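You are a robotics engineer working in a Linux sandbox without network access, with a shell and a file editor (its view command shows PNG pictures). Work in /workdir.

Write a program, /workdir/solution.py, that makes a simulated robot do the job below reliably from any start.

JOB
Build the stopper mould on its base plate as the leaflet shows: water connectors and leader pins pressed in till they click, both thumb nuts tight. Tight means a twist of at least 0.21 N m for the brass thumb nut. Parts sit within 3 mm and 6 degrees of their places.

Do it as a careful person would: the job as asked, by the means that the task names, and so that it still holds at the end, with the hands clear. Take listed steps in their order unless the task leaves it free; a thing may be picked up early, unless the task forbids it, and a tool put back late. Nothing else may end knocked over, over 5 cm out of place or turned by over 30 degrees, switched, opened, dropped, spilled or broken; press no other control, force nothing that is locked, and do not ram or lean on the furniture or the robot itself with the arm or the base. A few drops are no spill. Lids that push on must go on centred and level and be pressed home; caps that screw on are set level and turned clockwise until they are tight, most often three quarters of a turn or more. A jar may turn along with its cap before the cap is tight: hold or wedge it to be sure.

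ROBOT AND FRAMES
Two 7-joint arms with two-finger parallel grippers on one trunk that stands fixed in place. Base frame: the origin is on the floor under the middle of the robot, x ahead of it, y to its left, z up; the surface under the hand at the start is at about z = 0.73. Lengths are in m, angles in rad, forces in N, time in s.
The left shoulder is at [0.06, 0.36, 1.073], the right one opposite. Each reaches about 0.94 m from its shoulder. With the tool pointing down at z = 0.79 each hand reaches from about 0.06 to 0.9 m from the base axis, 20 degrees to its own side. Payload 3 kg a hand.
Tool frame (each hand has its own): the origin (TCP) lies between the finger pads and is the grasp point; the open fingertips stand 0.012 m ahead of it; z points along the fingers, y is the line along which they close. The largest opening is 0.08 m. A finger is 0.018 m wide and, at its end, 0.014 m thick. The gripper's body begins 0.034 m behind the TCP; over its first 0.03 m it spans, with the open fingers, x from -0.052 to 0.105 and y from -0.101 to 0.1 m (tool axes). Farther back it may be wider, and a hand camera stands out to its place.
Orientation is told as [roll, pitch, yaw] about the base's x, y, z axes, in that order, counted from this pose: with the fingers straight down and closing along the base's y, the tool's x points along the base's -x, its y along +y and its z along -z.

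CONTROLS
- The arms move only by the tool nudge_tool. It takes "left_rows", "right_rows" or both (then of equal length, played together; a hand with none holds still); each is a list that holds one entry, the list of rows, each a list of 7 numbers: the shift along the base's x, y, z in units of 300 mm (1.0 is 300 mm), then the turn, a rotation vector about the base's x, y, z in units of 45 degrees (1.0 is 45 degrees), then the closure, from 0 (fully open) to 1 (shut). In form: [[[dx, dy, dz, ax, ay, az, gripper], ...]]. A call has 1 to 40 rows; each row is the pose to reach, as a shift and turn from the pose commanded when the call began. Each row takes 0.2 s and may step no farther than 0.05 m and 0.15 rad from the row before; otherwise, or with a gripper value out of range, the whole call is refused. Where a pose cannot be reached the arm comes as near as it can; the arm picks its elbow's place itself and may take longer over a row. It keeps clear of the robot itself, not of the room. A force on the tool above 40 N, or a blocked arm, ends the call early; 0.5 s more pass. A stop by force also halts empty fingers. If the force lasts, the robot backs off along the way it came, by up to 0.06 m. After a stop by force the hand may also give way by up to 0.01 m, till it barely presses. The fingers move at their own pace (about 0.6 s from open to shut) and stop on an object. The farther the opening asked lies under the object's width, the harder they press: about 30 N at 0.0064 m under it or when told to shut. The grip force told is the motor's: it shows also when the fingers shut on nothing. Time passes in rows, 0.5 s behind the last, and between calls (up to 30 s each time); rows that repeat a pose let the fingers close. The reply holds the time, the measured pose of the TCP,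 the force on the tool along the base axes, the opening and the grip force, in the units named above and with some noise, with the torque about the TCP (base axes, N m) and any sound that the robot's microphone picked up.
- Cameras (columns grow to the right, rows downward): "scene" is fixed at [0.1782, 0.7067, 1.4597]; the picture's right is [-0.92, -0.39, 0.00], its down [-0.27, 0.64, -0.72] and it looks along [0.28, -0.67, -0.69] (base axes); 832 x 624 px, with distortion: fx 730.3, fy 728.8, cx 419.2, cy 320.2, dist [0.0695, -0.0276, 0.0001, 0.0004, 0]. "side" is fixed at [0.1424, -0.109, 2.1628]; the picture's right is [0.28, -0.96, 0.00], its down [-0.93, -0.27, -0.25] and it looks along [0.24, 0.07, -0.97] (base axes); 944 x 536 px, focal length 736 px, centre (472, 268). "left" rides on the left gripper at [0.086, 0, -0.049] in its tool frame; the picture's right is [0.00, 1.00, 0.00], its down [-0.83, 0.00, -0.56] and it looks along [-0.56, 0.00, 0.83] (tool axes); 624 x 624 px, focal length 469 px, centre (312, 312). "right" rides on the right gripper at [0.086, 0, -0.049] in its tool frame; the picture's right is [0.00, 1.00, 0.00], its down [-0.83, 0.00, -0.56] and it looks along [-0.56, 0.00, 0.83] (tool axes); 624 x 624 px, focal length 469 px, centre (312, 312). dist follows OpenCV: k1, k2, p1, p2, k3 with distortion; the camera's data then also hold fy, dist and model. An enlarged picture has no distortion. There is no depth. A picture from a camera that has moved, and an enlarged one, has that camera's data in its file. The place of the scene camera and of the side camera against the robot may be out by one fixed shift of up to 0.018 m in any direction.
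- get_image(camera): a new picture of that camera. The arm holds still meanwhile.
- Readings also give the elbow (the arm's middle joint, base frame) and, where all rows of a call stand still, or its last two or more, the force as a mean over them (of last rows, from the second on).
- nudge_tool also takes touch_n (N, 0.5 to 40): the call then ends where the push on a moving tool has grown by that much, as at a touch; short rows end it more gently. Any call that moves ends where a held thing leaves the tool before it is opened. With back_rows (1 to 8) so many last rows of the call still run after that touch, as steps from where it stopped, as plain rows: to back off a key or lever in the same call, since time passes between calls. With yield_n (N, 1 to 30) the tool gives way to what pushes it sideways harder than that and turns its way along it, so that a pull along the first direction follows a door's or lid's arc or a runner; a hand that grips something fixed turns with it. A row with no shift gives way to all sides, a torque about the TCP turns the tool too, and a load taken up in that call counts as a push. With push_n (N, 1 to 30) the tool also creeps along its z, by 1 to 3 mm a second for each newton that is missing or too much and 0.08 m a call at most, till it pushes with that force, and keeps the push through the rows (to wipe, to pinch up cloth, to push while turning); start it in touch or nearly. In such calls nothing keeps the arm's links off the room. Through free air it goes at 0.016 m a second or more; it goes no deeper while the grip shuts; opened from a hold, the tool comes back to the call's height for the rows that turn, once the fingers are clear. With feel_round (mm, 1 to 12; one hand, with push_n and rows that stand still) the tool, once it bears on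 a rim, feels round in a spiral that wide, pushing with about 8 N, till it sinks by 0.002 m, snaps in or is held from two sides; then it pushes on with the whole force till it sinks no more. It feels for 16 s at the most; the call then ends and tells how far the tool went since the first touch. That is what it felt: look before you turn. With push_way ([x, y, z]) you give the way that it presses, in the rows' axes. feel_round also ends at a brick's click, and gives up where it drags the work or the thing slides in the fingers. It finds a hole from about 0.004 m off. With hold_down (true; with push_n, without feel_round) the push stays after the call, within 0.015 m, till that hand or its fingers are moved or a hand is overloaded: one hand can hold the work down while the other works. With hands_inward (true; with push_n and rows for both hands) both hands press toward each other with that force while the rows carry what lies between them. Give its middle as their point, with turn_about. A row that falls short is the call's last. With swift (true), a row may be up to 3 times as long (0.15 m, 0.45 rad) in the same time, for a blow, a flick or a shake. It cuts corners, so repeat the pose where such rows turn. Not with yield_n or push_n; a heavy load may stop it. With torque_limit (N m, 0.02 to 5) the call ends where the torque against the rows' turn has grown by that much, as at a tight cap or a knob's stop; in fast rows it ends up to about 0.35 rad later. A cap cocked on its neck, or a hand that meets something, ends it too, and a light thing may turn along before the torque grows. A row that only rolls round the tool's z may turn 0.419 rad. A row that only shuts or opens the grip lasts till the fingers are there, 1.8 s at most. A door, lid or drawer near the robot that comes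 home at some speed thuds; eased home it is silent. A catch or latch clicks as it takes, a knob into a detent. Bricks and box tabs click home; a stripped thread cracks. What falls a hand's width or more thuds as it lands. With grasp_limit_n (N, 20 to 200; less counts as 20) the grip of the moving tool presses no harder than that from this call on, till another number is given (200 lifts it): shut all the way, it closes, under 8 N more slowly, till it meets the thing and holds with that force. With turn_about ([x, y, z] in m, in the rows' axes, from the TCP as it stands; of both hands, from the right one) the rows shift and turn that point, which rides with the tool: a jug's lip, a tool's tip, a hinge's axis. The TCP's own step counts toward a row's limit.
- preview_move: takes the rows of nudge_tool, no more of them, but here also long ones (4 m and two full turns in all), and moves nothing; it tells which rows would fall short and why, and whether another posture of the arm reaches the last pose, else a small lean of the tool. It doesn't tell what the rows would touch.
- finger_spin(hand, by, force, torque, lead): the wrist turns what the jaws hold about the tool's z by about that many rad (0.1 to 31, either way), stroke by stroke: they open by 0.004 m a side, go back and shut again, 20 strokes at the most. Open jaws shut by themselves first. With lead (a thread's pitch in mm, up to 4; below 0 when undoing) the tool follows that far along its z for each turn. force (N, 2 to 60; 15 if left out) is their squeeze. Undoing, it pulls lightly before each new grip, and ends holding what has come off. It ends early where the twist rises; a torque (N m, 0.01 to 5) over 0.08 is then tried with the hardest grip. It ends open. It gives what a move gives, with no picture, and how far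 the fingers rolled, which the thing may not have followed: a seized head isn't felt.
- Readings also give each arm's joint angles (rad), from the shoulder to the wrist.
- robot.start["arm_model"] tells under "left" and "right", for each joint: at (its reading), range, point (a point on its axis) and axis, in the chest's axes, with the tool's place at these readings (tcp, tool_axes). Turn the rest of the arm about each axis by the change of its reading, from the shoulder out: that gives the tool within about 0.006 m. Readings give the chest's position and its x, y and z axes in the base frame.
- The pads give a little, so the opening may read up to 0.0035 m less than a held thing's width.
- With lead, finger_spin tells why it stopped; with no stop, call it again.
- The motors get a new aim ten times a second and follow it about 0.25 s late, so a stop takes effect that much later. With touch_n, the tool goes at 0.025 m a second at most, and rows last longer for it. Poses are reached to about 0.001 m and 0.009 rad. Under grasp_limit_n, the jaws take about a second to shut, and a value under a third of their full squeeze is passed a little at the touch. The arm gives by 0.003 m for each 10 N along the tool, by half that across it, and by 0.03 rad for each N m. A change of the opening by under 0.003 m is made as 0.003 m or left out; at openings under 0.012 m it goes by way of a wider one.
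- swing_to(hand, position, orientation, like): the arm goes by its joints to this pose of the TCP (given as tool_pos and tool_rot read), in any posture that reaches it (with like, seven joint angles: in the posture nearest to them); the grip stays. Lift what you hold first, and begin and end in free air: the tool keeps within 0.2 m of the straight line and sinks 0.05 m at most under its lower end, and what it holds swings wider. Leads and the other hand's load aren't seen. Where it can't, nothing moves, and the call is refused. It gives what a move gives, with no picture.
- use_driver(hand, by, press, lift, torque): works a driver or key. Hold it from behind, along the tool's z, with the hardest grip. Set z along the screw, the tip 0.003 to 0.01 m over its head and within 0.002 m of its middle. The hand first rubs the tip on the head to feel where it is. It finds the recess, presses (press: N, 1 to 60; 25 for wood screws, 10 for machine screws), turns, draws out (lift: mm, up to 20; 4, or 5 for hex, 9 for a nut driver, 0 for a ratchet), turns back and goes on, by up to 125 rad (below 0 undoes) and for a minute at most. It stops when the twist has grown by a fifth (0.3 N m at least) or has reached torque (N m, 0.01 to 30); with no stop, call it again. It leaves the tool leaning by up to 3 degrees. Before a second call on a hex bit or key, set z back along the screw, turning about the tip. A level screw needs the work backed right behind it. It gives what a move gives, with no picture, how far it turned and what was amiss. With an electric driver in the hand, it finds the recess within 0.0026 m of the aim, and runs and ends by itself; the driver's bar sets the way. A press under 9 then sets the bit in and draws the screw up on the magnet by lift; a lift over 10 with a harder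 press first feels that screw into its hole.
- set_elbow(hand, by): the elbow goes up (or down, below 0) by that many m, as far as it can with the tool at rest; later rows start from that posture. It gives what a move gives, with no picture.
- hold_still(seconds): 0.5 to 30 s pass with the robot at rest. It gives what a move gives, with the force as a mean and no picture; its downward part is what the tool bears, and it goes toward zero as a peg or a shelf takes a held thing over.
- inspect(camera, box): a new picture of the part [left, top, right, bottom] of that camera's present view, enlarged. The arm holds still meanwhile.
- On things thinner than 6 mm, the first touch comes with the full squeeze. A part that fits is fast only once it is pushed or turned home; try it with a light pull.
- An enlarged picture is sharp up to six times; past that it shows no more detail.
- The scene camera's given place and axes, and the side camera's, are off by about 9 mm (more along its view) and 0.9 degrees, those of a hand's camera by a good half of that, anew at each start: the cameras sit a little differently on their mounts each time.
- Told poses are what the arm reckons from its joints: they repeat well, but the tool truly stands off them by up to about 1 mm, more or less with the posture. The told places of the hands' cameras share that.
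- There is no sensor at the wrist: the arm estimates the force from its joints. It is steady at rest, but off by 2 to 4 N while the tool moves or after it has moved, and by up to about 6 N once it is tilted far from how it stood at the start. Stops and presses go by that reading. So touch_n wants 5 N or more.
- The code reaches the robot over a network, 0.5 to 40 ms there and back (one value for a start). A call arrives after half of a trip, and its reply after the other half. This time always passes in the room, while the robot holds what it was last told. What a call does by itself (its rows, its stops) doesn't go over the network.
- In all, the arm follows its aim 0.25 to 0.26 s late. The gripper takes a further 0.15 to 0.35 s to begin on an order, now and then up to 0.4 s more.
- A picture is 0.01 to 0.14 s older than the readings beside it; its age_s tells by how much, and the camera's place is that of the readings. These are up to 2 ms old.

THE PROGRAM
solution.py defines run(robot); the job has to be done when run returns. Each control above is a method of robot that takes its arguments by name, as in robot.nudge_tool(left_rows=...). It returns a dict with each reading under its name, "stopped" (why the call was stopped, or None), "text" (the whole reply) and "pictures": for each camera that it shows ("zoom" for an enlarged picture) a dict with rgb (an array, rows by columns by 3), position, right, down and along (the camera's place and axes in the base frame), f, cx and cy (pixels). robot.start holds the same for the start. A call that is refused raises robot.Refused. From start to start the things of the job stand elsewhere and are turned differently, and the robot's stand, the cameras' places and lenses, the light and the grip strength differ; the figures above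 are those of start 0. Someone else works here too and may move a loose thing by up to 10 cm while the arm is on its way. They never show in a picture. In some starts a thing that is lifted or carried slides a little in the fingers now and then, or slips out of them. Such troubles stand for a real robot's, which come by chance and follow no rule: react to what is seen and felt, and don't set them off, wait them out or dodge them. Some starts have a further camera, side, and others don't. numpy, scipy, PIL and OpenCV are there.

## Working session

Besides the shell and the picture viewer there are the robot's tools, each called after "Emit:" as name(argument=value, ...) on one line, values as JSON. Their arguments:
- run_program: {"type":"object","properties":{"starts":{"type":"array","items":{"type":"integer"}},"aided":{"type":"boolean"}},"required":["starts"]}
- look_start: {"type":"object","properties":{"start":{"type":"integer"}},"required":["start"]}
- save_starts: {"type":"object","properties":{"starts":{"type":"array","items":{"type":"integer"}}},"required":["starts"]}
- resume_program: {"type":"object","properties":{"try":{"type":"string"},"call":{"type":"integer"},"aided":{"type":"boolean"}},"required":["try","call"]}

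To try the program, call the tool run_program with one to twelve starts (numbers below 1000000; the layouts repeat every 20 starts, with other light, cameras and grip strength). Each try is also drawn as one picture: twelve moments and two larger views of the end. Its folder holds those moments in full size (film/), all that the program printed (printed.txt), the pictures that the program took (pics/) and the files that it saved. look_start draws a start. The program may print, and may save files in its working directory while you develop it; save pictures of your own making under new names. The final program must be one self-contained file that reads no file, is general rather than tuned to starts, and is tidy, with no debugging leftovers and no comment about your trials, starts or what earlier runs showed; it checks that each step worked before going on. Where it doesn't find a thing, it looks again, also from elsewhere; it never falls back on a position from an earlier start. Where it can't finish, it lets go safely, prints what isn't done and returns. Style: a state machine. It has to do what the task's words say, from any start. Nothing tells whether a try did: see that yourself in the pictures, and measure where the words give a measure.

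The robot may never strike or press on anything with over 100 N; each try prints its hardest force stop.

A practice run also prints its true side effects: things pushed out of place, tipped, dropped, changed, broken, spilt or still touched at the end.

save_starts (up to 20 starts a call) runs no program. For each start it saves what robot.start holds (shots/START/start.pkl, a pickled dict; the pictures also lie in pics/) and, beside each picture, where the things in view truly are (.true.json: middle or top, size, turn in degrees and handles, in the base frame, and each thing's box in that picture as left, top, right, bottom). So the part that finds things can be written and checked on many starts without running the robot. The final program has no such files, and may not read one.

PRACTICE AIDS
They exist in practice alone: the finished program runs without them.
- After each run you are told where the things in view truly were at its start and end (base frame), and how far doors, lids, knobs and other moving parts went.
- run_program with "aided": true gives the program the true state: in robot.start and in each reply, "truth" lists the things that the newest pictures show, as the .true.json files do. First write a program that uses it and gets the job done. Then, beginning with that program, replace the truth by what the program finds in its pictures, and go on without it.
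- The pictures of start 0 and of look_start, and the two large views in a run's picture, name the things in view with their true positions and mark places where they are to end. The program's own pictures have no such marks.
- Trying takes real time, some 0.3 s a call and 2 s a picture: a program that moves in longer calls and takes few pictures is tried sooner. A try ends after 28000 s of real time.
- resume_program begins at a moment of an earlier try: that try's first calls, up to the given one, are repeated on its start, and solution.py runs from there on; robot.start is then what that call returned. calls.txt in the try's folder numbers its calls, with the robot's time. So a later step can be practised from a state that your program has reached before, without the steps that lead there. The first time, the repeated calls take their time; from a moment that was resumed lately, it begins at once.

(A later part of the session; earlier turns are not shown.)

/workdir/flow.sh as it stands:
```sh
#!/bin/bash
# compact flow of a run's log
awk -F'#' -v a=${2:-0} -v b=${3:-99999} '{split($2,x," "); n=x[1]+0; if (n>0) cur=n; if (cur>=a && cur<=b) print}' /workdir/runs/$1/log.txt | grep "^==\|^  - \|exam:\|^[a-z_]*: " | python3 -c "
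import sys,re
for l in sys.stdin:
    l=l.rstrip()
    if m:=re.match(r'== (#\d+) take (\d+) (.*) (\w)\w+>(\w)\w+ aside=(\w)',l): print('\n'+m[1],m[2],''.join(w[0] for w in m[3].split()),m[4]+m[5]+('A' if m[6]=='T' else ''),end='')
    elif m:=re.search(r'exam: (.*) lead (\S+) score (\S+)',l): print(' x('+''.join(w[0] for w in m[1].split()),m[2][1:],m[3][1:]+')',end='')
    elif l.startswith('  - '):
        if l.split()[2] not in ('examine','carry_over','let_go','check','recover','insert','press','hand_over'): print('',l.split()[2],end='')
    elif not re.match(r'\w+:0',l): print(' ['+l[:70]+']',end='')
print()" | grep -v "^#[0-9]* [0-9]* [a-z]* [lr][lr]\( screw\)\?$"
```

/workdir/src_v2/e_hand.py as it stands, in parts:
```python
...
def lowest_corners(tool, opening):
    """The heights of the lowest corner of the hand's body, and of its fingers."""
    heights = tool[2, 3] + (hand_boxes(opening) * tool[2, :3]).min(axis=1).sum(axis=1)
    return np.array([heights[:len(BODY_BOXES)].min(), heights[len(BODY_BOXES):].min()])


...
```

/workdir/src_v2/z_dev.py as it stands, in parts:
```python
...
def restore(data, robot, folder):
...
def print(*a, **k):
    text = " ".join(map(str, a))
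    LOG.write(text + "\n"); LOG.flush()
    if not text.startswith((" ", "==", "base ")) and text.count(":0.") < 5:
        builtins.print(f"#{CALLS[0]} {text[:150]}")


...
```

Emit:
run_program(starts=[39,21,30,36,34,23,25,26,27,28])

```text
start 39: the simulator could not run this start; take another

start 21: the simulator could not run this start; take another

start 30: the program ran to its end; ended at 1614 s after 694 calls; force stops 0; side effects: none; picture: runs/026_start30/film.png
truly, at the start (base frame, m): black ejector plate middle [0.259, 0.19, 0.737], turned -91.0 degrees; red retainer plate middle [0.343, 0.252, 0.735], turned -91.0 degrees; silver core plate middle [0.467, 0.281, 0.739], turned -89.0 degrees; blue clamp plate middle [0.551, 0.283, 0.735], turned -84.0 degrees; ejector pin middle [0.54, -0.167, 0.779], turned -90.0 degrees; copper core middle [0.546, -0.357, 0.747], turned 124.0 degrees; ejector pin middle [0.54, -0.212, 0.779], turned -90.0 degrees; copper core middle [0.242, -0.14, 0.747], turned 53.0 degrees; ejector pin middle [0.54, -0.257, 0.779], turned -90.0 degrees; copper core middle [0.328, -0.205, 0.747], turned -69.0 degrees; yellow return spring middle [0.237, 0.025, 0.742], turned -26.0 degrees; green riser block middle [0.233, 0.301, 0.755], turned -68.0 degrees; yellow return spring middle [0.289, -0.041, 0.742], turned -155.0 degrees; green riser block middle [0.353, 0.383, 0.755], turned -102.0 degrees; black leader pin middle [0.429, -0.228, 0.738], turned 76.0 degrees; brass thumb nut middle [0.339, -0.266, 0.744], turned -124.0 degrees
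truly, at the end (base frame, m): black ejector plate middle [0.41, 0.01, 0.753], turned -90.0 degrees; red retainer plate middle [0.41, 0.01, 0.765], turned -90.0 degrees; silver core plate middle [0.41, 0.01, 0.805], turned -90.0 degrees; blue clamp plate middle [0.41, 0.01, 0.819], turned -90.0 degrees; ejector pin middle [0.41, 0.01, 0.798], turned -71.0 degrees; copper core middle [0.41, 0.01, 0.825], turned 174.0 degrees; ejector pin middle [0.41, 0.036, 0.798], turned -71.0 degrees; copper core middle [0.41, -0.016, 0.825], turned 83.0 degrees; ejector pin middle [0.41, -0.016, 0.798], turned -50.0 degrees; copper core middle [0.41, 0.036, 0.825], turned -32.0 degrees; yellow return spring middle [0.41, -0.04, 0.783], turned -54.0 degrees; green riser block middle [0.41, -0.076, 0.771], turned -90.0 degrees; yellow return spring middle [0.41, 0.06, 0.783], turned -105.0 degrees; green riser block middle [0.41, 0.096, 0.771], turned -90.0 degrees; black leader pin middle [0.41, -0.04, 0.821], turned 133.0 degrees; brass thumb nut middle [0.41, 0.096, 0.838], turned -114.0 degrees
#323 take: the right arm could not swing (it found no way there; nothing moved)
#400 set_aside: the left hand was held up (stopped in row 4 (left hand): the held thing left the tool; the commanded pose is now the measured one)
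#639 screw: the left hand was held up (out of reach)
#644 screw: the left hand was held up (out of reach)
#649 screw: the left hand was held up (out of reach)
#654 screw: the left hand was held up (out of reach)
#659 screw: the left hand was held up (out of reach)
#664 screw: the left hand was held up (out of reach)
#669 screw: the left hand was held up (out of reach)
#678 screw: the left hand was held up (out of reach)
#683 screw: the left hand was held up (out of reach)
#688 screw: the left hand was held up (out of reach)
#693 screw: the left hand was held up (out of reach)
#694 Not done: thumb nut

start 36: the simulator could not run this start; take another

start 34: the program ran to its end; ended at 1839 s after 774 calls; force stops 3, the hardest at 40 N; side effects: none; picture: runs/026_start34/film.png
truly, at the start (base frame, m): black ejector plate middle [0.474, 0.219, 0.737], turned -56.0 degrees; red retainer plate middle [0.466, 0.414, 0.735], turned -135.0 degrees; silver core plate middle [0.641, 0.388, 0.739], turned -102.0 degrees; blue clamp plate middle [0.675, -0.01, 0.735], turned 82.0 degrees; ejector pin middle [0.69, -0.167, 0.779], turned -90.0 degrees; copper core middle [0.46, -0.28, 0.747], turned 108.0 degrees; ejector pin middle [0.69, -0.212, 0.779], turned -90.0 degrees; copper core middle [0.72, -0.353, 0.747], turned 116.0 degrees; ejector pin middle [0.69, -0.257, 0.779], turned -90.0 degrees; copper core middle [0.554, -0.338, 0.747], turned -57.0 degrees; yellow return spring middle [0.544, -0.189, 0.742], turned 69.0 degrees; green riser block middle [0.58, 0.201, 0.755], turned 171.0 degrees; yellow return spring middle [0.41, 0.115, 0.742], turned -70.0 degrees; green riser block middle [0.689, 0.21, 0.755], turned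 -109.0 degrees; black leader pin middle [0.457, -0.415, 0.738], turned -148.0 degrees; brass thumb nut middle [0.437, 0.016, 0.744], turned -64.0 degrees
truly, at the end (base frame, m): black ejector plate middle [0.56, 0.01, 0.753], turned -90.0 degrees; red retainer plate middle [0.56, 0.01, 0.765], turned 90.0 degrees; silver core plate middle [0.56, 0.01, 0.805], turned -90.0 degrees; blue clamp plate middle [0.56, 0.01, 0.819], turned 90.0 degrees; ejector pin middle [0.56, 0.01, 0.798], turned -71.0 degrees; copper core middle [0.56, -0.016, 0.825], turned 159.0 degrees; ejector pin middle [0.56, 0.036, 0.798], turned -49.0 degrees; copper core middle [0.56, 0.01, 0.825], turned 158.0 degrees; ejector pin middle [0.56, -0.016, 0.798], turned -49.0 degrees; copper core middle [0.56, 0.036, 0.825], turned -7.0 degrees; yellow return spring middle [0.56, 0.06, 0.783], turned 99.0 degrees; green riser block middle [0.561, -0.076, 0.771], turned 90.0 degrees; yellow return spring middle [0.56, -0.04, 0.783], turned -80.0 degrees; green riser block middle [0.56, 0.096, 0.771], turned -90.0 degrees; black leader pin middle [0.56, -0.04, 0.822], turned -47.0 degrees; brass thumb nut middle [0.56, -0.076, 0.838], turned -32.0 degrees
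#113 take: the right hand was held up (stopped in row 13 (right hand): the force on the tool passed its limit at 40 N (the readings are from after the stop
#395 take: the left hand does not hold the riser block as it should
#465 take: the right hand was held up (stopped in row 13 (right hand): the force on the tool passed its limit at 40 N (the readings are from after the stop
#634 carry_over: the right hand was held up (stopped in row 5 (right hand): the held thing left the tool; the commanded pose is now the measured one)
#661 take: the right hand was held up (stopped in row 13 (right hand): the force on the tool passed its limit at 40 N (the readings are from after the stop
#774 The mould is built.

start 23: the simulator could not run this start; take another

start 25: the simulator could not run this start; take another

start 26: the simulator could not run this start; take another

start 27: the program ran to its end; ended at 1745 s after 669 calls; force stops 0; side effects: none; picture: runs/026_start27/film.png
truly, at the start (base frame, m): black ejector plate middle [0.465, 0.219, 0.737], turned -95.0 degrees; red retainer plate middle [0.569, 0.237, 0.735], turned -102.0 degrees; silver core plate middle [0.753, 0.316, 0.739], turned -3.0 degrees; blue clamp plate middle [0.695, 0.471, 0.735], turned 170.0 degrees; ejector pin middle [0.74, -0.167, 0.779], turned -90.0 degrees; copper core middle [0.577, -0.189, 0.747], turned -115.0 degrees; ejector pin middle [0.74, -0.212, 0.779], turned -90.0 degrees; copper core middle [0.454, -0.107, 0.747], turned -48.0 degrees; ejector pin middle [0.74, -0.257, 0.779], turned -90.0 degrees; copper core middle [0.478, -0.263, 0.747], turned 120.0 degrees; yellow return spring middle [0.461, -0.043, 0.742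], turned -142.0 degrees; green riser block middle [0.461, 0.342, 0.755], turned 110.0 degrees; yellow return spring middle [0.546, -0.25, 0.742], turned -40.0 degrees; green riser block middle [0.74, 0.015, 0.755], turned 153.0 degrees; black leader pin middle [0.63, -0.43, 0.738], turned 87.0 degrees; brass thumb nut middle [0.772, -0.382, 0.744], turned -7.0 degrees
truly, at the end (base frame, m): black ejector plate middle [0.61, 0.01, 0.753], turned -90.0 degrees; red retainer plate middle [0.61, 0.01, 0.765], turned -90.0 degrees; silver core plate middle [0.61, 0.01, 0.805], turned -90.0 degrees; blue clamp plate middle [0.61, 0.01, 0.819], turned -90.0 degrees; ejector pin middle [0.61, -0.016, 0.798], turned -91.0 degrees; copper core middle [0.61, 0.01, 0.825], turned -85.0 degrees; ejector pin middle [0.61, 0.036, 0.798], turned -49.0 degrees; copper core middle [0.61, 0.036, 0.825], turned -17.0 degrees; ejector pin middle [0.61, 0.01, 0.798], turned -49.0 degrees; copper core middle [0.61, -0.016, 0.825], turned 135.0 degrees; yellow return spring middle [0.61, 0.059, 0.783], turned -111.0 degrees; green riser block middle [0.61, -0.076, 0.771], turned 90.0 degrees; yellow return spring middle [0.61, -0.04, 0.783], turned -30.0 degrees; green riser block middle [0.61, 0.096, 0.771], turned 90.0 degrees; black leader pin middle [0.61, -0.04, 0.821], turned -91.0 degrees; brass thumb nut middle [0.61, 0.096, 0.838], turned 24.0 degrees
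#112 take: the right hand does not hold the blue connector as it should
#669 The mould is built.

start 28: the simulator could not run this start; take another
```

```bash
cd /workdir; ls runs | tail -12; for d in runs/026_*; do echo $d $(ls $d | wc -l) $(tail -1 $d/calls.txt 2>/dev/null); done; df -h /workdir | tail -1; free -m; du -sh runs
```

```text
024_start3
025_start5
026_start21
026_start23
026_start25
026_start26
026_start27
026_start28
026_start30
026_start34
026_start36
026_start39
runs/026_start21 6
runs/026_start23 6
runs/026_start25 6
runs/026_start26 6
runs/026_start27 266 669 1745.1 s swing_to
runs/026_start28 6
runs/026_start30 298 692 1614.4 s swing_to
runs/026_start34 307 774 1839.1 s swing_to
runs/026_start36 6
runs/026_start39 6
/dev/vda        252G  6.5G   75G   8% /
               total        used        free      shared  buff/cache   available
Mem:            3984         379        3346          13         490        3605
Swap:              0           0           0
4.7G	runs
```

```bash
cd /workdir; for s in 30 34 27; do echo; echo $s; bash flow.sh 026_start$s; done; cat lg.sh
```

```text
30
 locate_base survey x(tn .93 .96) x(tn .88 .95) x(cc .84 .91) x(rs .83 .97) x(rs .82 .96) x(cc .81 .91) x(cc .77 .91) x(lp .65 .78) x(bc .63 .86) x(rc .62 .88) x(lp .61 .77)
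#319 10 rb rr [take: the right arm could not swing (it found no way there; nothing mo] search x(cc .00 .00) x(cc .81 .93)
#389 12 lp llA set_aside [set_aside: the left hand was held up (stopped in row 4 (left hand): th] search x(lp .00 .00) x(lp .51 .72)
#457 13 lp llA set_aside search x(lp .00 .75)
#618 19 tn ll screw [screw: the left hand was held up (out of reach)] screw [screw: the left hand was held up (out of reach)] screw [screw: the left hand was held up (out of reach)] screw [screw: the left hand was held up (out of reach)] screw [screw: the left hand was held up (out of reach)] screw [screw: the left hand was held up (out of reach)] screw [screw: the left hand was held up (out of reach)] screw [screw: the left hand was held up (out of reach)] screw [screw: the left hand was held up (out of reach)] screw [screw: the left hand was held up (out of reach)] screw [screw: the left hand was held up (out of reach)] finish

34
 locate_base survey x(tn .90 .95) x(tn .89 .95) x(rs .86 .96) x(rs .82 .95) x(cc .71 .90) x(cc .68 .89) x(cc .66 .88) x(bc .65 .87) x(rc .58 .85) x(lp .52 .82) x(lp .50 .69)
#108 0 bc rl [take: the right hand was held up (stopped in row 13 (right hand): the ] search x(bc .00 .87)
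#163 1 rc rrA set_aside search
#238 3 ep rrA set_aside search
#388 10 rb ll [take: the left hand does not hold the riser block as it should] search x(rb .00 .01) x(rb .85 .92)
#458 12 lp rl [take: the right hand was held up (stopped in row 13 (right hand): the ] search x(lp .00 .79)
#528 13 lp rrA set_aside search x(lp .00 .77)
#625 16 cc rr [carry_over: the right hand was held up (stopped in row 5 (right hand):] search x(cc .00 .00) x(cc .52 .82)
#656 16 cc rl [take: the right hand was held up (stopped in row 13 (right hand): the ] search x(cc .00 .82)
#748 19 tn rr screw finish

27
 locate_base survey x(tn .89 .95) x(tn .86 .96) x(rs .83 .96) x(rs .83 .96) x(cc .81 .92) x(cc .78 .91) x(cc .76 .92) x(bc .69 .85) x(rc .63 .86) x(lp .59 .79) x(lp .57 .81)
#106 0 bc rl [take: the right hand does not hold the blue connector as it should] search x(bc .00 .00) x(bc .66 .89)
#136 0 bc rrA set_aside search
#197 1 rc rrA set_aside search
#551 16 cc rr shove search x(bcp .00 .94)
#637 19 tn rr screw finish
#!/bin/bash
# lg.sh run from to
awk -F'#' -v a=$2 -v b=$3 '{split($2,x," "); n=x[1]+0; if (n>0) cur=n; if (cur>=a && cur<=b) print}' /workdir/runs/$1/log.txt | grep -v "^base\|^  - \|press \[" | sed 's/nudge_tool //; s/{.touch_n.: /{/' | cut -c1-${4:-150}
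```

```bash
cd /workdir; for d in 21 23 39; do ls -la runs/026_start$d; tail -3 runs/026_start$d/log.txt; tail -2 runs/026_start$d/calls.txt 2>/dev/null; cat runs/026_start$d/printed.txt 2>/dev/null; done
```

```text
total 312
drwxr-xr-x  4 agent agent   4096 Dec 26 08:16 .
drwxr-xr-x 63 agent agent   4096 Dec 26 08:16 ..
drwxr-xr-x  2 agent agent   4096 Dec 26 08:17 .link
-rw-r--r--  1 agent agent     34 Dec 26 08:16 log.txt
drwxr-xr-x  2 agent agent   4096 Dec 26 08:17 pics
-rw-r--r--  1 agent agent      0 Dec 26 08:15 printed.txt
-rw-r--r--  1 agent agent 120323 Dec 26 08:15 solution.py
-rw-r--r--  1 agent agent   7148 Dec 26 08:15 state_0000_locate_base.pkl
-rw-r--r--  1 agent agent 164737 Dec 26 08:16 state_0028_survey.pkl
  - #0 locate_base
  - #28 survey
total 312
drwxr-xr-x  4 agent agent   4096 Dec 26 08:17 .
drwxr-xr-x 63 agent agent   4096 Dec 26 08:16 ..
drwxr-xr-x  2 agent agent   4096 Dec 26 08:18 .link
-rw-r--r--  1 agent agent     34 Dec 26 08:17 log.txt
drwxr-xr-x  2 agent agent   4096 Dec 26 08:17 pics
-rw-r--r--  1 agent agent      0 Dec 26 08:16 printed.txt
-rw-r--r--  1 agent agent 120323 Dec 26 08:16 solution.py
-rw-r--r--  1 agent agent   7155 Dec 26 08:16 state_0000_locate_base.pkl
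-rw-r--r--  1 agent agent 164735 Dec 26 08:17 state_0028_survey.pkl
  - #0 locate_base
  - #28 survey
total 312
drwxr-xr-x  4 agent agent   4096 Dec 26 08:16 .
drwxr-xr-x 63 agent agent   4096 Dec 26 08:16 ..
drwxr-xr-x  2 agent agent   4096 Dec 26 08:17 .link
-rw-r--r--  1 agent agent     34 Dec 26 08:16 log.txt
drwxr-xr-x  2 agent agent   4096 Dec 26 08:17 pics
-rw-r--r--  1 agent agent      0 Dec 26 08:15 printed.txt
-rw-r--r--  1 agent agent 120323 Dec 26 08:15 solution.py
-rw-r--r--  1 agent agent   7151 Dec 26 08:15 state_0000_locate_base.pkl
-rw-r--r--  1 agent agent 164750 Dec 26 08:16 state_0028_survey.pkl
  - #0 locate_base
  - #28 survey
```

```bash
cd /workdir; bash lg.sh 026_start30 618 650; echo; bash lg.sh 026_start34 108 116 260;  bash lg.sh 026_start34 388 397 200; bash lg.sh 026_start27 106 113 200
```

```text
    #618 check: score 0.92 shift [0.02 0.2  1.56] tilt 0.8 base [-0.08 -0.13  0.07]
== #618 take 19 thumb nut left>left aside=False
    #621 take: score 0.87 edges 0.87 moved [-1.33 -0.15  0.  ] turn 0.0
    #623 t=1393 left {8} z=0.7624 F=[0.3, -0.1, -0.3] w=0.0355 g=0.0  
    #624 t=1394 left {} z=0.7623 F=[0.5, -0.1, -0.6] w=0.027 g=43.0  
    #625 t=1396 left {20} z=0.7927 F=[1.6, -2.6, -0.6] w=0.027 g=43.5  
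    #628 t=1406 left {8} z=0.8944 F=[-0.2, -0.7, -0.5] w=0.027 g=43.0  
    #629 held: near 0.86 far 0.86 [1.31 0.1 ] shift [-0.59  0.15 -1.11] turn 0.1
    #631 t=1411 left {10} z=0.8664 F=[-1.4, -0.9, -0.2] w=0.027 g=43.1  
    short 10.7
    #632 t=1412 left {} z=0.8666 F=[-1.0, -0.2, -0.1] w=0.0361 g=0.0  
    #634 check: score 0.83 shift [-0.1   0.16 10.92] tilt 0.8 base [-0.06  0.07  0.52]
    #636 t=1418 left {8} z=0.8676 F=[-0.2, -1.6, 0.3] w=0.04 g=0.1  
    #637 t=1473 finger_spin left {'by': 16.0, 'torque': 0.3} z=0.864 F=[0.1, -0.8, -0.1] w=0.0426 g=0.1  {'fingers rolled': 16.005, 'strokes': 6}
    #638 t=1476 left {8} z=0.8647 F=[-0.2, -1.7, -0.4] w=0.0426 g=0.0  {'left hand out of reach, approached as far as the arm can': 'row 7 (row 7: joi
    #639 t=1477 left {8} z=0.8647 F=[0.3, -2.0, -0.2] w=0.0426 g=0.1  {'left hand out of reach, approached as far as the arm can': 'row 1 (row 1: join
screw: the left hand was held up (out of reach)
    #642 check: score 0.83 shift [-0.15  0.18  5.26] tilt 0.8 base [-0.34  0.02  0.11]
    #643 t=1482 left {} z=0.9347 F=[0.6, -1.3, -0.2] w=0.0396 g=0.1  {'left hand out of reach, approached as far as the arm can': 'row 1 (row 1: joint
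    #644 t=1484 left {} z=0.9347 F=[0.6, -1.1, -0.1] w=0.0396 g=0.1  {'left hand out of reach, approached as far as the arm can': 'row 1 (row 1: joint
screw: the left hand was held up (out of reach)
    #647 check: score 0.74 shift [-0.32 -0.28  9.71] tilt 2.7 base [-0.51 -0.05 -0.11]
    #648 t=1489 left {} z=1.0032 F=[0.6, -0.5, 0.5] w=0.0396 g=0.1  {'left hand out of reach, approached as far as the arm can': 'row 1 (row 1: joint 
    #649 t=1490 left {} z=1.003 F=[0.6, -0.7, -0.6] w=0.0396 g=0.0  {'left hand out of reach, approached as far as the arm can': 'row 1 (row 1: joint 
screw: the left hand was held up (out of reach)

    #108 exam: leader pin lead 0.50 score 0.69 at [ 457.2  -415.    736.83] rise 0.00 moved [0.13 0.7  0.  ]
rrp:0.95 bcp:0.93 rb:0.87 bep:0.86 scp:0.85 rb:0.80 pr:0.77 lr:0.74 ep:0.65 ep:0.76 ep:0.60 tn:0.95 tn:0.95 rs:0.96 rs:0.95 cc:0.90 cc:0.89 cc:0.88 bc:0.87 rc:0.85 lp:0.82 lp:0.69
== #108 take 0 blue connector right>left aside=False
    #111 take: score 0.89 edges 0.89 moved [0.83 0.62 0.  ] turn 0.2
    #113 t=212 right {8} z=0.743 F=[-1.0, 1.5, -1.9] w=0.026 g=0.4 the force on the tool passed its limit at 40 N (the readings are from after the stop); the 
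take: the right hand was held up (stopped in row 13 (right hand): the force on the tool passed its limit at 40 N (the readings are from after the stop); the commanded pose is now the measured one)
    #388 check: score 0.93 shift [-0.17 -0.1  -0.05] tilt 0.2 base [-0.19 -0.23  0.22]
== #388 take 10 riser block left>left aside=False
    #392 take: score 0.97 edges 0.97 moved [ 0.2  -0.93  0.  ] turn 0.5
    #394 t=800 left {8} z=0.778 F=[0.6, -0.7, 0.0] w=0.048 g=0.1  
    #395 t=802 left {} z=0.7779 F=[0.6, -0.7, -0.1] w=0.0 g=21.8  
take: the left hand does not hold the riser block as it should
    #396 t=803 left {} z=0.7779 F=[0.6, -0.6, 0.0] w=0.008 g=0.1  
    #106 exam: leader pin lead 0.57 score 0.81 at [ 734.58 -322.2   737.33] rise 0.00 moved [-0.3   0.46  0.  ]
bep:0.92 rb:0.89 rb:0.89 rrp:0.86 bcp:0.84 pr:0.80 lr:0.80 scp:0.79 ep:0.77 ep:0.74 ep:0.74 tn:0.95 tn:0.96 rs:0.96 rs:0.96 cc:0.92 cc:0.91 cc:0.92 bc:0.85 rc:0.86 lp:0.79 lp:0.81
== #106 take 0 blue connector right>left aside=False
    #109 take: score 0.93 edges 0.93 moved [-0.42 -0.38  0.  ] turn 0.1
    #111 t=165 right {8} z=0.7444 F=[-1.0, 0.1, 0.1] w=0.026 g=0.0  
    #112 t=167 right {} z=0.7443 F=[-1.2, 0.2, 0.3] w=0.0 g=22.5  
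take: the right hand does not hold the blue connector as it should
    #113 t=169 right {} z=0.7443 F=[-1.0, 0.1, 0.3] w=0.0081 g=0.0  
```

```bash
cd /workdir; grep "#63[5-9]" runs/026_start30/log.txt | cut -c1-400; grep "^base" runs/026_start*/log.txt | awk '!s[$1]++' | cut -c1-120; cat off.py; grep -h "finger_spin" runs/026_start{27,30,34}/log.txt | cut -c1-250
```

```text
    #636 t=1418 nudge_tool left {'touch_n': 8} z=0.8676 F=[-0.2, -1.6, 0.3] w=0.04 g=0.1  
    #637 t=1473 finger_spin left {'by': 16.0, 'torque': 0.3} z=0.864 F=[0.1, -0.8, -0.1] w=0.0426 g=0.1  {'fingers rolled': 16.005, 'strokes': 6}
    #638 t=1476 nudge_tool left {'touch_n': 8} z=0.8647 F=[-0.2, -1.7, -0.4] w=0.0426 g=0.0  {'left hand out of reach, approached as far as the arm can': 'row 7 (row 7: joint 7 at its end (1 is at the shoulder); short by 0.0 m and 0.157 rad)'}
    #639 t=1477 nudge_tool left {'touch_n': 8} z=0.8647 F=[0.3, -2.0, -0.2] w=0.0426 g=0.1  {'left hand out of reach, approached as far as the arm can': 'row 1 (row 1: joint 7 at its end (1 is at the shoulder); short by 0.0 m and 0.122 rad)'}
  - #639 recover
runs/026_start27/log.txt:base [610.61  10.24 745.33] 90.03514855140635 clutter 8292
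runs/026_start30/log.txt:base [410.69   9.54 745.54] 90.00637906156315 clutter 9977
runs/026_start34/log.txt:base [560.71  10.   744.83] 89.97401331286125 clutter 8855
import glob,pickle,time,sys,json,os
for f in ('a_geom','kin','b_shapes','c_vision','d_find','e_hand','f_plan','g_build','z_dev'):
    exec(compile(open(f'/workdir/src/{f}.py').read(),f,'exec'))
del print
dev_masks=lambda v:None
def state(run,call=None):
    fs=sorted(glob.glob(f'/workdir/runs/{run}/state_*.pkl'))
    f=fs[-1] if call is None else [f for f in fs if int(os.path.basename(f)[6:10])<=call][-1]
    return restore(open(f,'rb').read(),None,os.path.dirname(f))
def getview(run,call,b,width=0.08,side=None):
    f=glob.glob(f'/workdir/runs/{run}/pics/{call:03d}_*.png')[0]; j=json.load(open(f[:-3]+'json')); j['rgb']=cv2.imread(f)[...,::-1]
    side=side or ('left' if 'left' in f else 'right'); h=[h for h in b.hands if h.side==side][0]
    v=View(j,h.mount,h.white); t=v.told@inverse(CAMERA); v.screens=[(FINGER,t@shift(0,s*(width/2+FINGER.half[1]+MM),-0.034)) for s in (1,-1)]; v.tool=t
    return v
def calls(run): return [int(os.path.basename(f).split('_')[0]) for f in sorted(glob.glob(f'/workdir/runs/{run}/pics/*.png'))]
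def draw(v,items,scale=1,others=()):
    im=cv2.resize(np.clip(v.image[...,::-1],0,255).astype(np.uint8),None,fx=scale,fy=scale,interpolation=cv2.INTER_CUBIC)
    for shape,frame in items:
        for p in v.edges_of(shape,frame,others)[1]: cv2.circle(im,tuple(int(x*16) for x in (p+.5)*scale-.5),12,(255,0,255),-1,cv2.LINE_AA,4)
    return im
def picno(run,call):
    cs=[int(l.split()[0]) for l in open(f'/workdir/runs/{run}/calls.txt') if l.split()[-1] in('get_image','inspect')]
    ps=[p for p in sorted(set(calls(run))) if p>0]
    return dict(zip(cs[::-1],ps[::-1]))[call]
def view_at(run,call,b,hand,width=0.08):
    return getview(run,picno(run,call),b,width,hand.side)
def ab(k): return ''.join(w[0] for w in k.name.split())
def topview(site,centre,half=0.16,px=480,tools=()):
    im=np.full((px,px,3),40,np.uint8); k=px/2/half
    def P(p): return np.c_[px/2-(p[:,1]-centre[1])*k,px/2-(p[:,0]-centre[0])*k]
    pts=site.cloud(); pts=pts[np.argsort(pts[:,2])]; cols=cv2.applyColorMap(np.uint8(np.clip((pts[:,2]-site.level)*1600,0,255))[:,None],cv2.COLORMAP_TURBO)[:,0]
    for p,c in zip(P(pts),cols): cv2.circle(im,tuple(int(v) for v in p),2,[int(x) for x in c],-1)
    for t in site.things: cv2.putText(im,ab(t.kind),tuple(int(v) for v in P(t.middle[None])[0]),0,0.45,(255,255,255),1)
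    for tool,op in tools:
        for lo,hi in hand_boxes(op):
            c=np.array(list(itertools.product(*zip(lo,hi)))); cv2.polylines(im,[cv2.convexHull(P(carry(tool,c)).astype(np.int32))],True,(255,255,255),1)
    return im
    #627 t=1304 finger_spin right {'by': 16.0, 'torque': 0.3} z=0.8618 F=[-1.4, -0.5, 0.0] w=0.0417 g=0.1  {'fingers rolled': 16.005, 'strokes': 7}
    #629 t=1368 finger_spin right {'by': 16.0, 'torque': 0.3} z=0.8584 F=[-1.2, 1.1, 0.1] w=0.0426 g=0.1  {'fingers rolled': 16.005, 'strokes': 7}
    #631 t=1400 finger_spin right {'by': 8.367633214479774, 'torque': 0.3} z=0.8571 F=[-1.5, 0.8, -0.9] w=0.0426 g=0.2  {'fingers rolled': 8.36, 'strokes': 4}
    #633 t=1428 finger_spin right {'by': 5.0, 'torque': 0.3} z=0.858 F=[-0.5, 0.2, -1.7] w=0.0431 g=0.1  {'fingers rolled': 4.992, 'strokes': 3}
    #635 t=1449 finger_spin right {'by': 5.0, 'torque': 0.3} z=0.8574 F=[0.0, 0.0, -0.7] w=0.0426 g=0.1 the twist at the wrist rose to the torque asked for {'fingers rolled': 1.745, 'strokes': 3}
    #656 t=1549 finger_spin right {'by': 16.0, 'torque': 0.3} z=0.8632 F=[-0.4, 0.5, -1.2] w=0.0423 g=0.1  {'fingers rolled': 16.005, 'strokes': 7}
    #658 t=1613 finger_spin right {'by': 16.0, 'torque': 0.3} z=0.8595 F=[-1.2, 0.7, -0.7] w=0.0434 g=0.1  {'fingers rolled': 16.005, 'strokes': 7}
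    #660 t=1658 finger_spin right {'by': 10.157725018476206, 'torque': 0.3} z=0.8584 F=[-1.3, 0.9, 0.0] w=0.0428 g=0.1  {'fingers rolled': 10.158, 'strokes': 5}
    #662 t=1683 finger_spin right {'by': 5.0, 'torque': 0.3} z=0.8579 F=[-0.3, -0.1, -1.0] w=0.0431 g=0.1  {'fingers rolled': 4.992, 'strokes': 3}
    #664 t=1709 finger_spin right {'by': 5.0, 'torque': 0.3} z=0.8578 F=[-1.0, 1.0, -0.2] w=0.0428 g=0.1  {'fingers rolled': 4.992, 'strokes': 3}
    #666 t=1740 finger_spin right {'by': 5.0, 'torque': 0.3} z=0.8588 F=[-1.3, 0.7, -0.6] w=0.0426 g=0.0 the twist at the wrist rose to the torque asked for {'fingers rolled': 2.967, 'strokes': 4}
    #612 t=1261 finger_spin left {'by': 16.0, 'torque': 0.3} z=0.8637 F=[2.7, -0.5, 0.8] w=0.0423 g=0.0  {'fingers rolled': 16.005, 'strokes': 7}
    #614 t=1328 finger_spin left {'by': 16.0, 'torque': 0.3} z=0.8587 F=[0.6, -1.4, -1.0] w=0.0429 g=0.0  {'fingers rolled': 16.005, 'strokes': 7}
    #616 t=1380 finger_spin left {'by': 11.012039141395576, 'torque': 0.3} z=0.8589 F=[0.7, -1.8, -0.1] w=0.0425 g=0.0 the twist at the wrist rose to the torque asked for {'fingers rolled': 9.599, 'strokes': 6}
    #637 t=1473 finger_spin left {'by': 16.0, 'torque': 0.3} z=0.864 F=[0.1, -0.8, -0.1] w=0.0426 g=0.1  {'fingers rolled': 16.005, 'strokes': 6}
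    #676 t=1584 finger_spin left {'by': 16.0, 'torque': 0.3} z=0.8593 F=[0.5, -0.4, -0.3] w=0.0426 g=0.0  {'fingers rolled': 16.005, 'strokes': 6}
    #742 t=1534 finger_spin right {'by': 16.0, 'torque': 0.3} z=0.8656 F=[-1.9, 0.1, 0.4] w=0.0417 g=0.1  {'fingers rolled': 16.005, 'strokes': 7}
    #744 t=1599 finger_spin right {'by': 16.0, 'torque': 0.3} z=0.8613 F=[-3.2, 0.1, -0.5] w=0.0435 g=0.0  {'fingers rolled': 16.005, 'strokes': 7}
    #746 t=1640 finger_spin right {'by': 14.939256647481354, 'torque': 0.3} z=0.8594 F=[-0.8, 0.9, 2.0] w=0.0426 g=0.0 the twist at the wrist rose to the torque asked for {'fingers rolled': 7.627, 'strokes': 5}
    #767 t=1739 finger_spin right {'by': 16.0, 'torque': 0.3} z=0.8624 F=[0.5, 0.0, 0.0] w=0.0429 g=0.1  {'fingers rolled': 16.005, 'strokes': 7}
    #769 t=1804 finger_spin right {'by': 16.0, 'torque': 0.3} z=0.8584 F=[-0.6, -2.0, -0.7] w=0.0426 g=0.0  {'fingers rolled': 16.005, 'strokes': 7}
    #771 t=1833 finger_spin right {'by': 8.750835876077666, 'torque': 0.3} z=0.8576 F=[-0.8, -1.1, 0.5] w=0.0428 g=0.1 the twist at the wrist rose to the torque asked for {'fingers rolled': 5.603, 'strokes': 4}
```

```bash
cd /workdir; cat > /tmp/a.py <<'E'
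exec(open('off.py').read())
for run,c in (('026_start34',108),('026_start34',458),('026_start34',656),('026_start34',163),('026_start27',106),('026_start30',389)):
    fs=[f for f in sorted(glob.glob(f'/workdir/runs/{run}/state_{c:04d}_take.pkl'))]
    b=restore(open(fs[0],'rb').read(),None,os.path.dirname(fs[0]))
    t=b.taking.tool; print(run,c,b.thing.kind.name,b.taking.hand.side,'tool',t[:3,3]*1e3,'z axis',t[:3,2],'lowest',lowest_corners(t,b.taking.hold.opening)*1e3,'level',b.site.level*1e3,'mid',b.thing.middle*1e3)
E
python3 /tmp/a.py; grep "#11[2-9]\|#46[3-6]\|#66[0-2]" runs/026_start34/log.txt | cut -c1-170; grep -h "^base" runs/0{17,18,2}*/log.txt | awk '{print $4}' | uniq | tr '\n' ' '
```

```text
026_start34 108 blue connector right tool [ 546.96 -415.33  742.33] z axis [-0.  0. -1.] lowest [776.33 730.33] level 728.8295900728538 mid [ 548.06 -412.01  737.63]
026_start34 458 leader pin right tool [ 418.57 -234.5   742.33] z axis [ 0.  0. -1.] lowest [776.33 730.33] level 728.8295900728538 mid [ 426.03 -233.76  736.83]
026_start34 656 copper core right tool [ 578.05 -361.48  742.33] z axis [-0.  0. -1.] lowest [776.33 730.33] level 728.8295900728538 mid [ 572.11 -352.32  738.39]
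026_start34 163 red connector right tool [ 812.11 -223.21  742.33] z axis [-0. -0. -1.] lowest [776.33 730.33] level 728.8295900728538 mid [ 812.11 -223.21  737.63]
026_start27 106 blue connector right tool [692.78 -96.74 744.75] z axis [-0.03  0.26 -0.97] lowest [762.58 730.83] level 729.3310044729963 mid [691.37 -84.1  738.13]
026_start30 389 leader pin left tool [506.1   54.44 743.04] z axis [-0. -0. -1.] lowest [777.04 731.04] level 729.5392563382272 mid [506.06  54.57 737.54]
    #113 t=212 nudge_tool right {'touch_n': 8} z=0.743 F=[-1.0, 1.5, -1.9] w=0.026 g=0.4 the force on the tool passed its limit at 40 N (the readings are from after the s
  - #113 recover
  - #115 search
    #463 take: score 0.78 edges 0.77 moved [-0.35  0.24  0.  ] turn 0.3
    #465 t=950 nudge_tool right {'touch_n': 8} z=0.7429 F=[-2.3, 1.5, -0.8] w=0.024 g=0.1 the force on the tool passed its limit at 40 N (the readings are from after the 
  - #465 recover
    #661 t=1323 nudge_tool right {'touch_n': 8} z=0.7433 F=[0.5, -0.5, 1.6] w=0.03 g=0.2 the force on the tool passed its limit at 40 N (the readings are from after the s
  - #661 recover
745.78] 744.82] 744.88] 745.31] 745.68] 745.31] 744.99] 744.79] 744.81] 745.91] 744.79] 744.81] 745.33] 745.54] 744.83] 
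```

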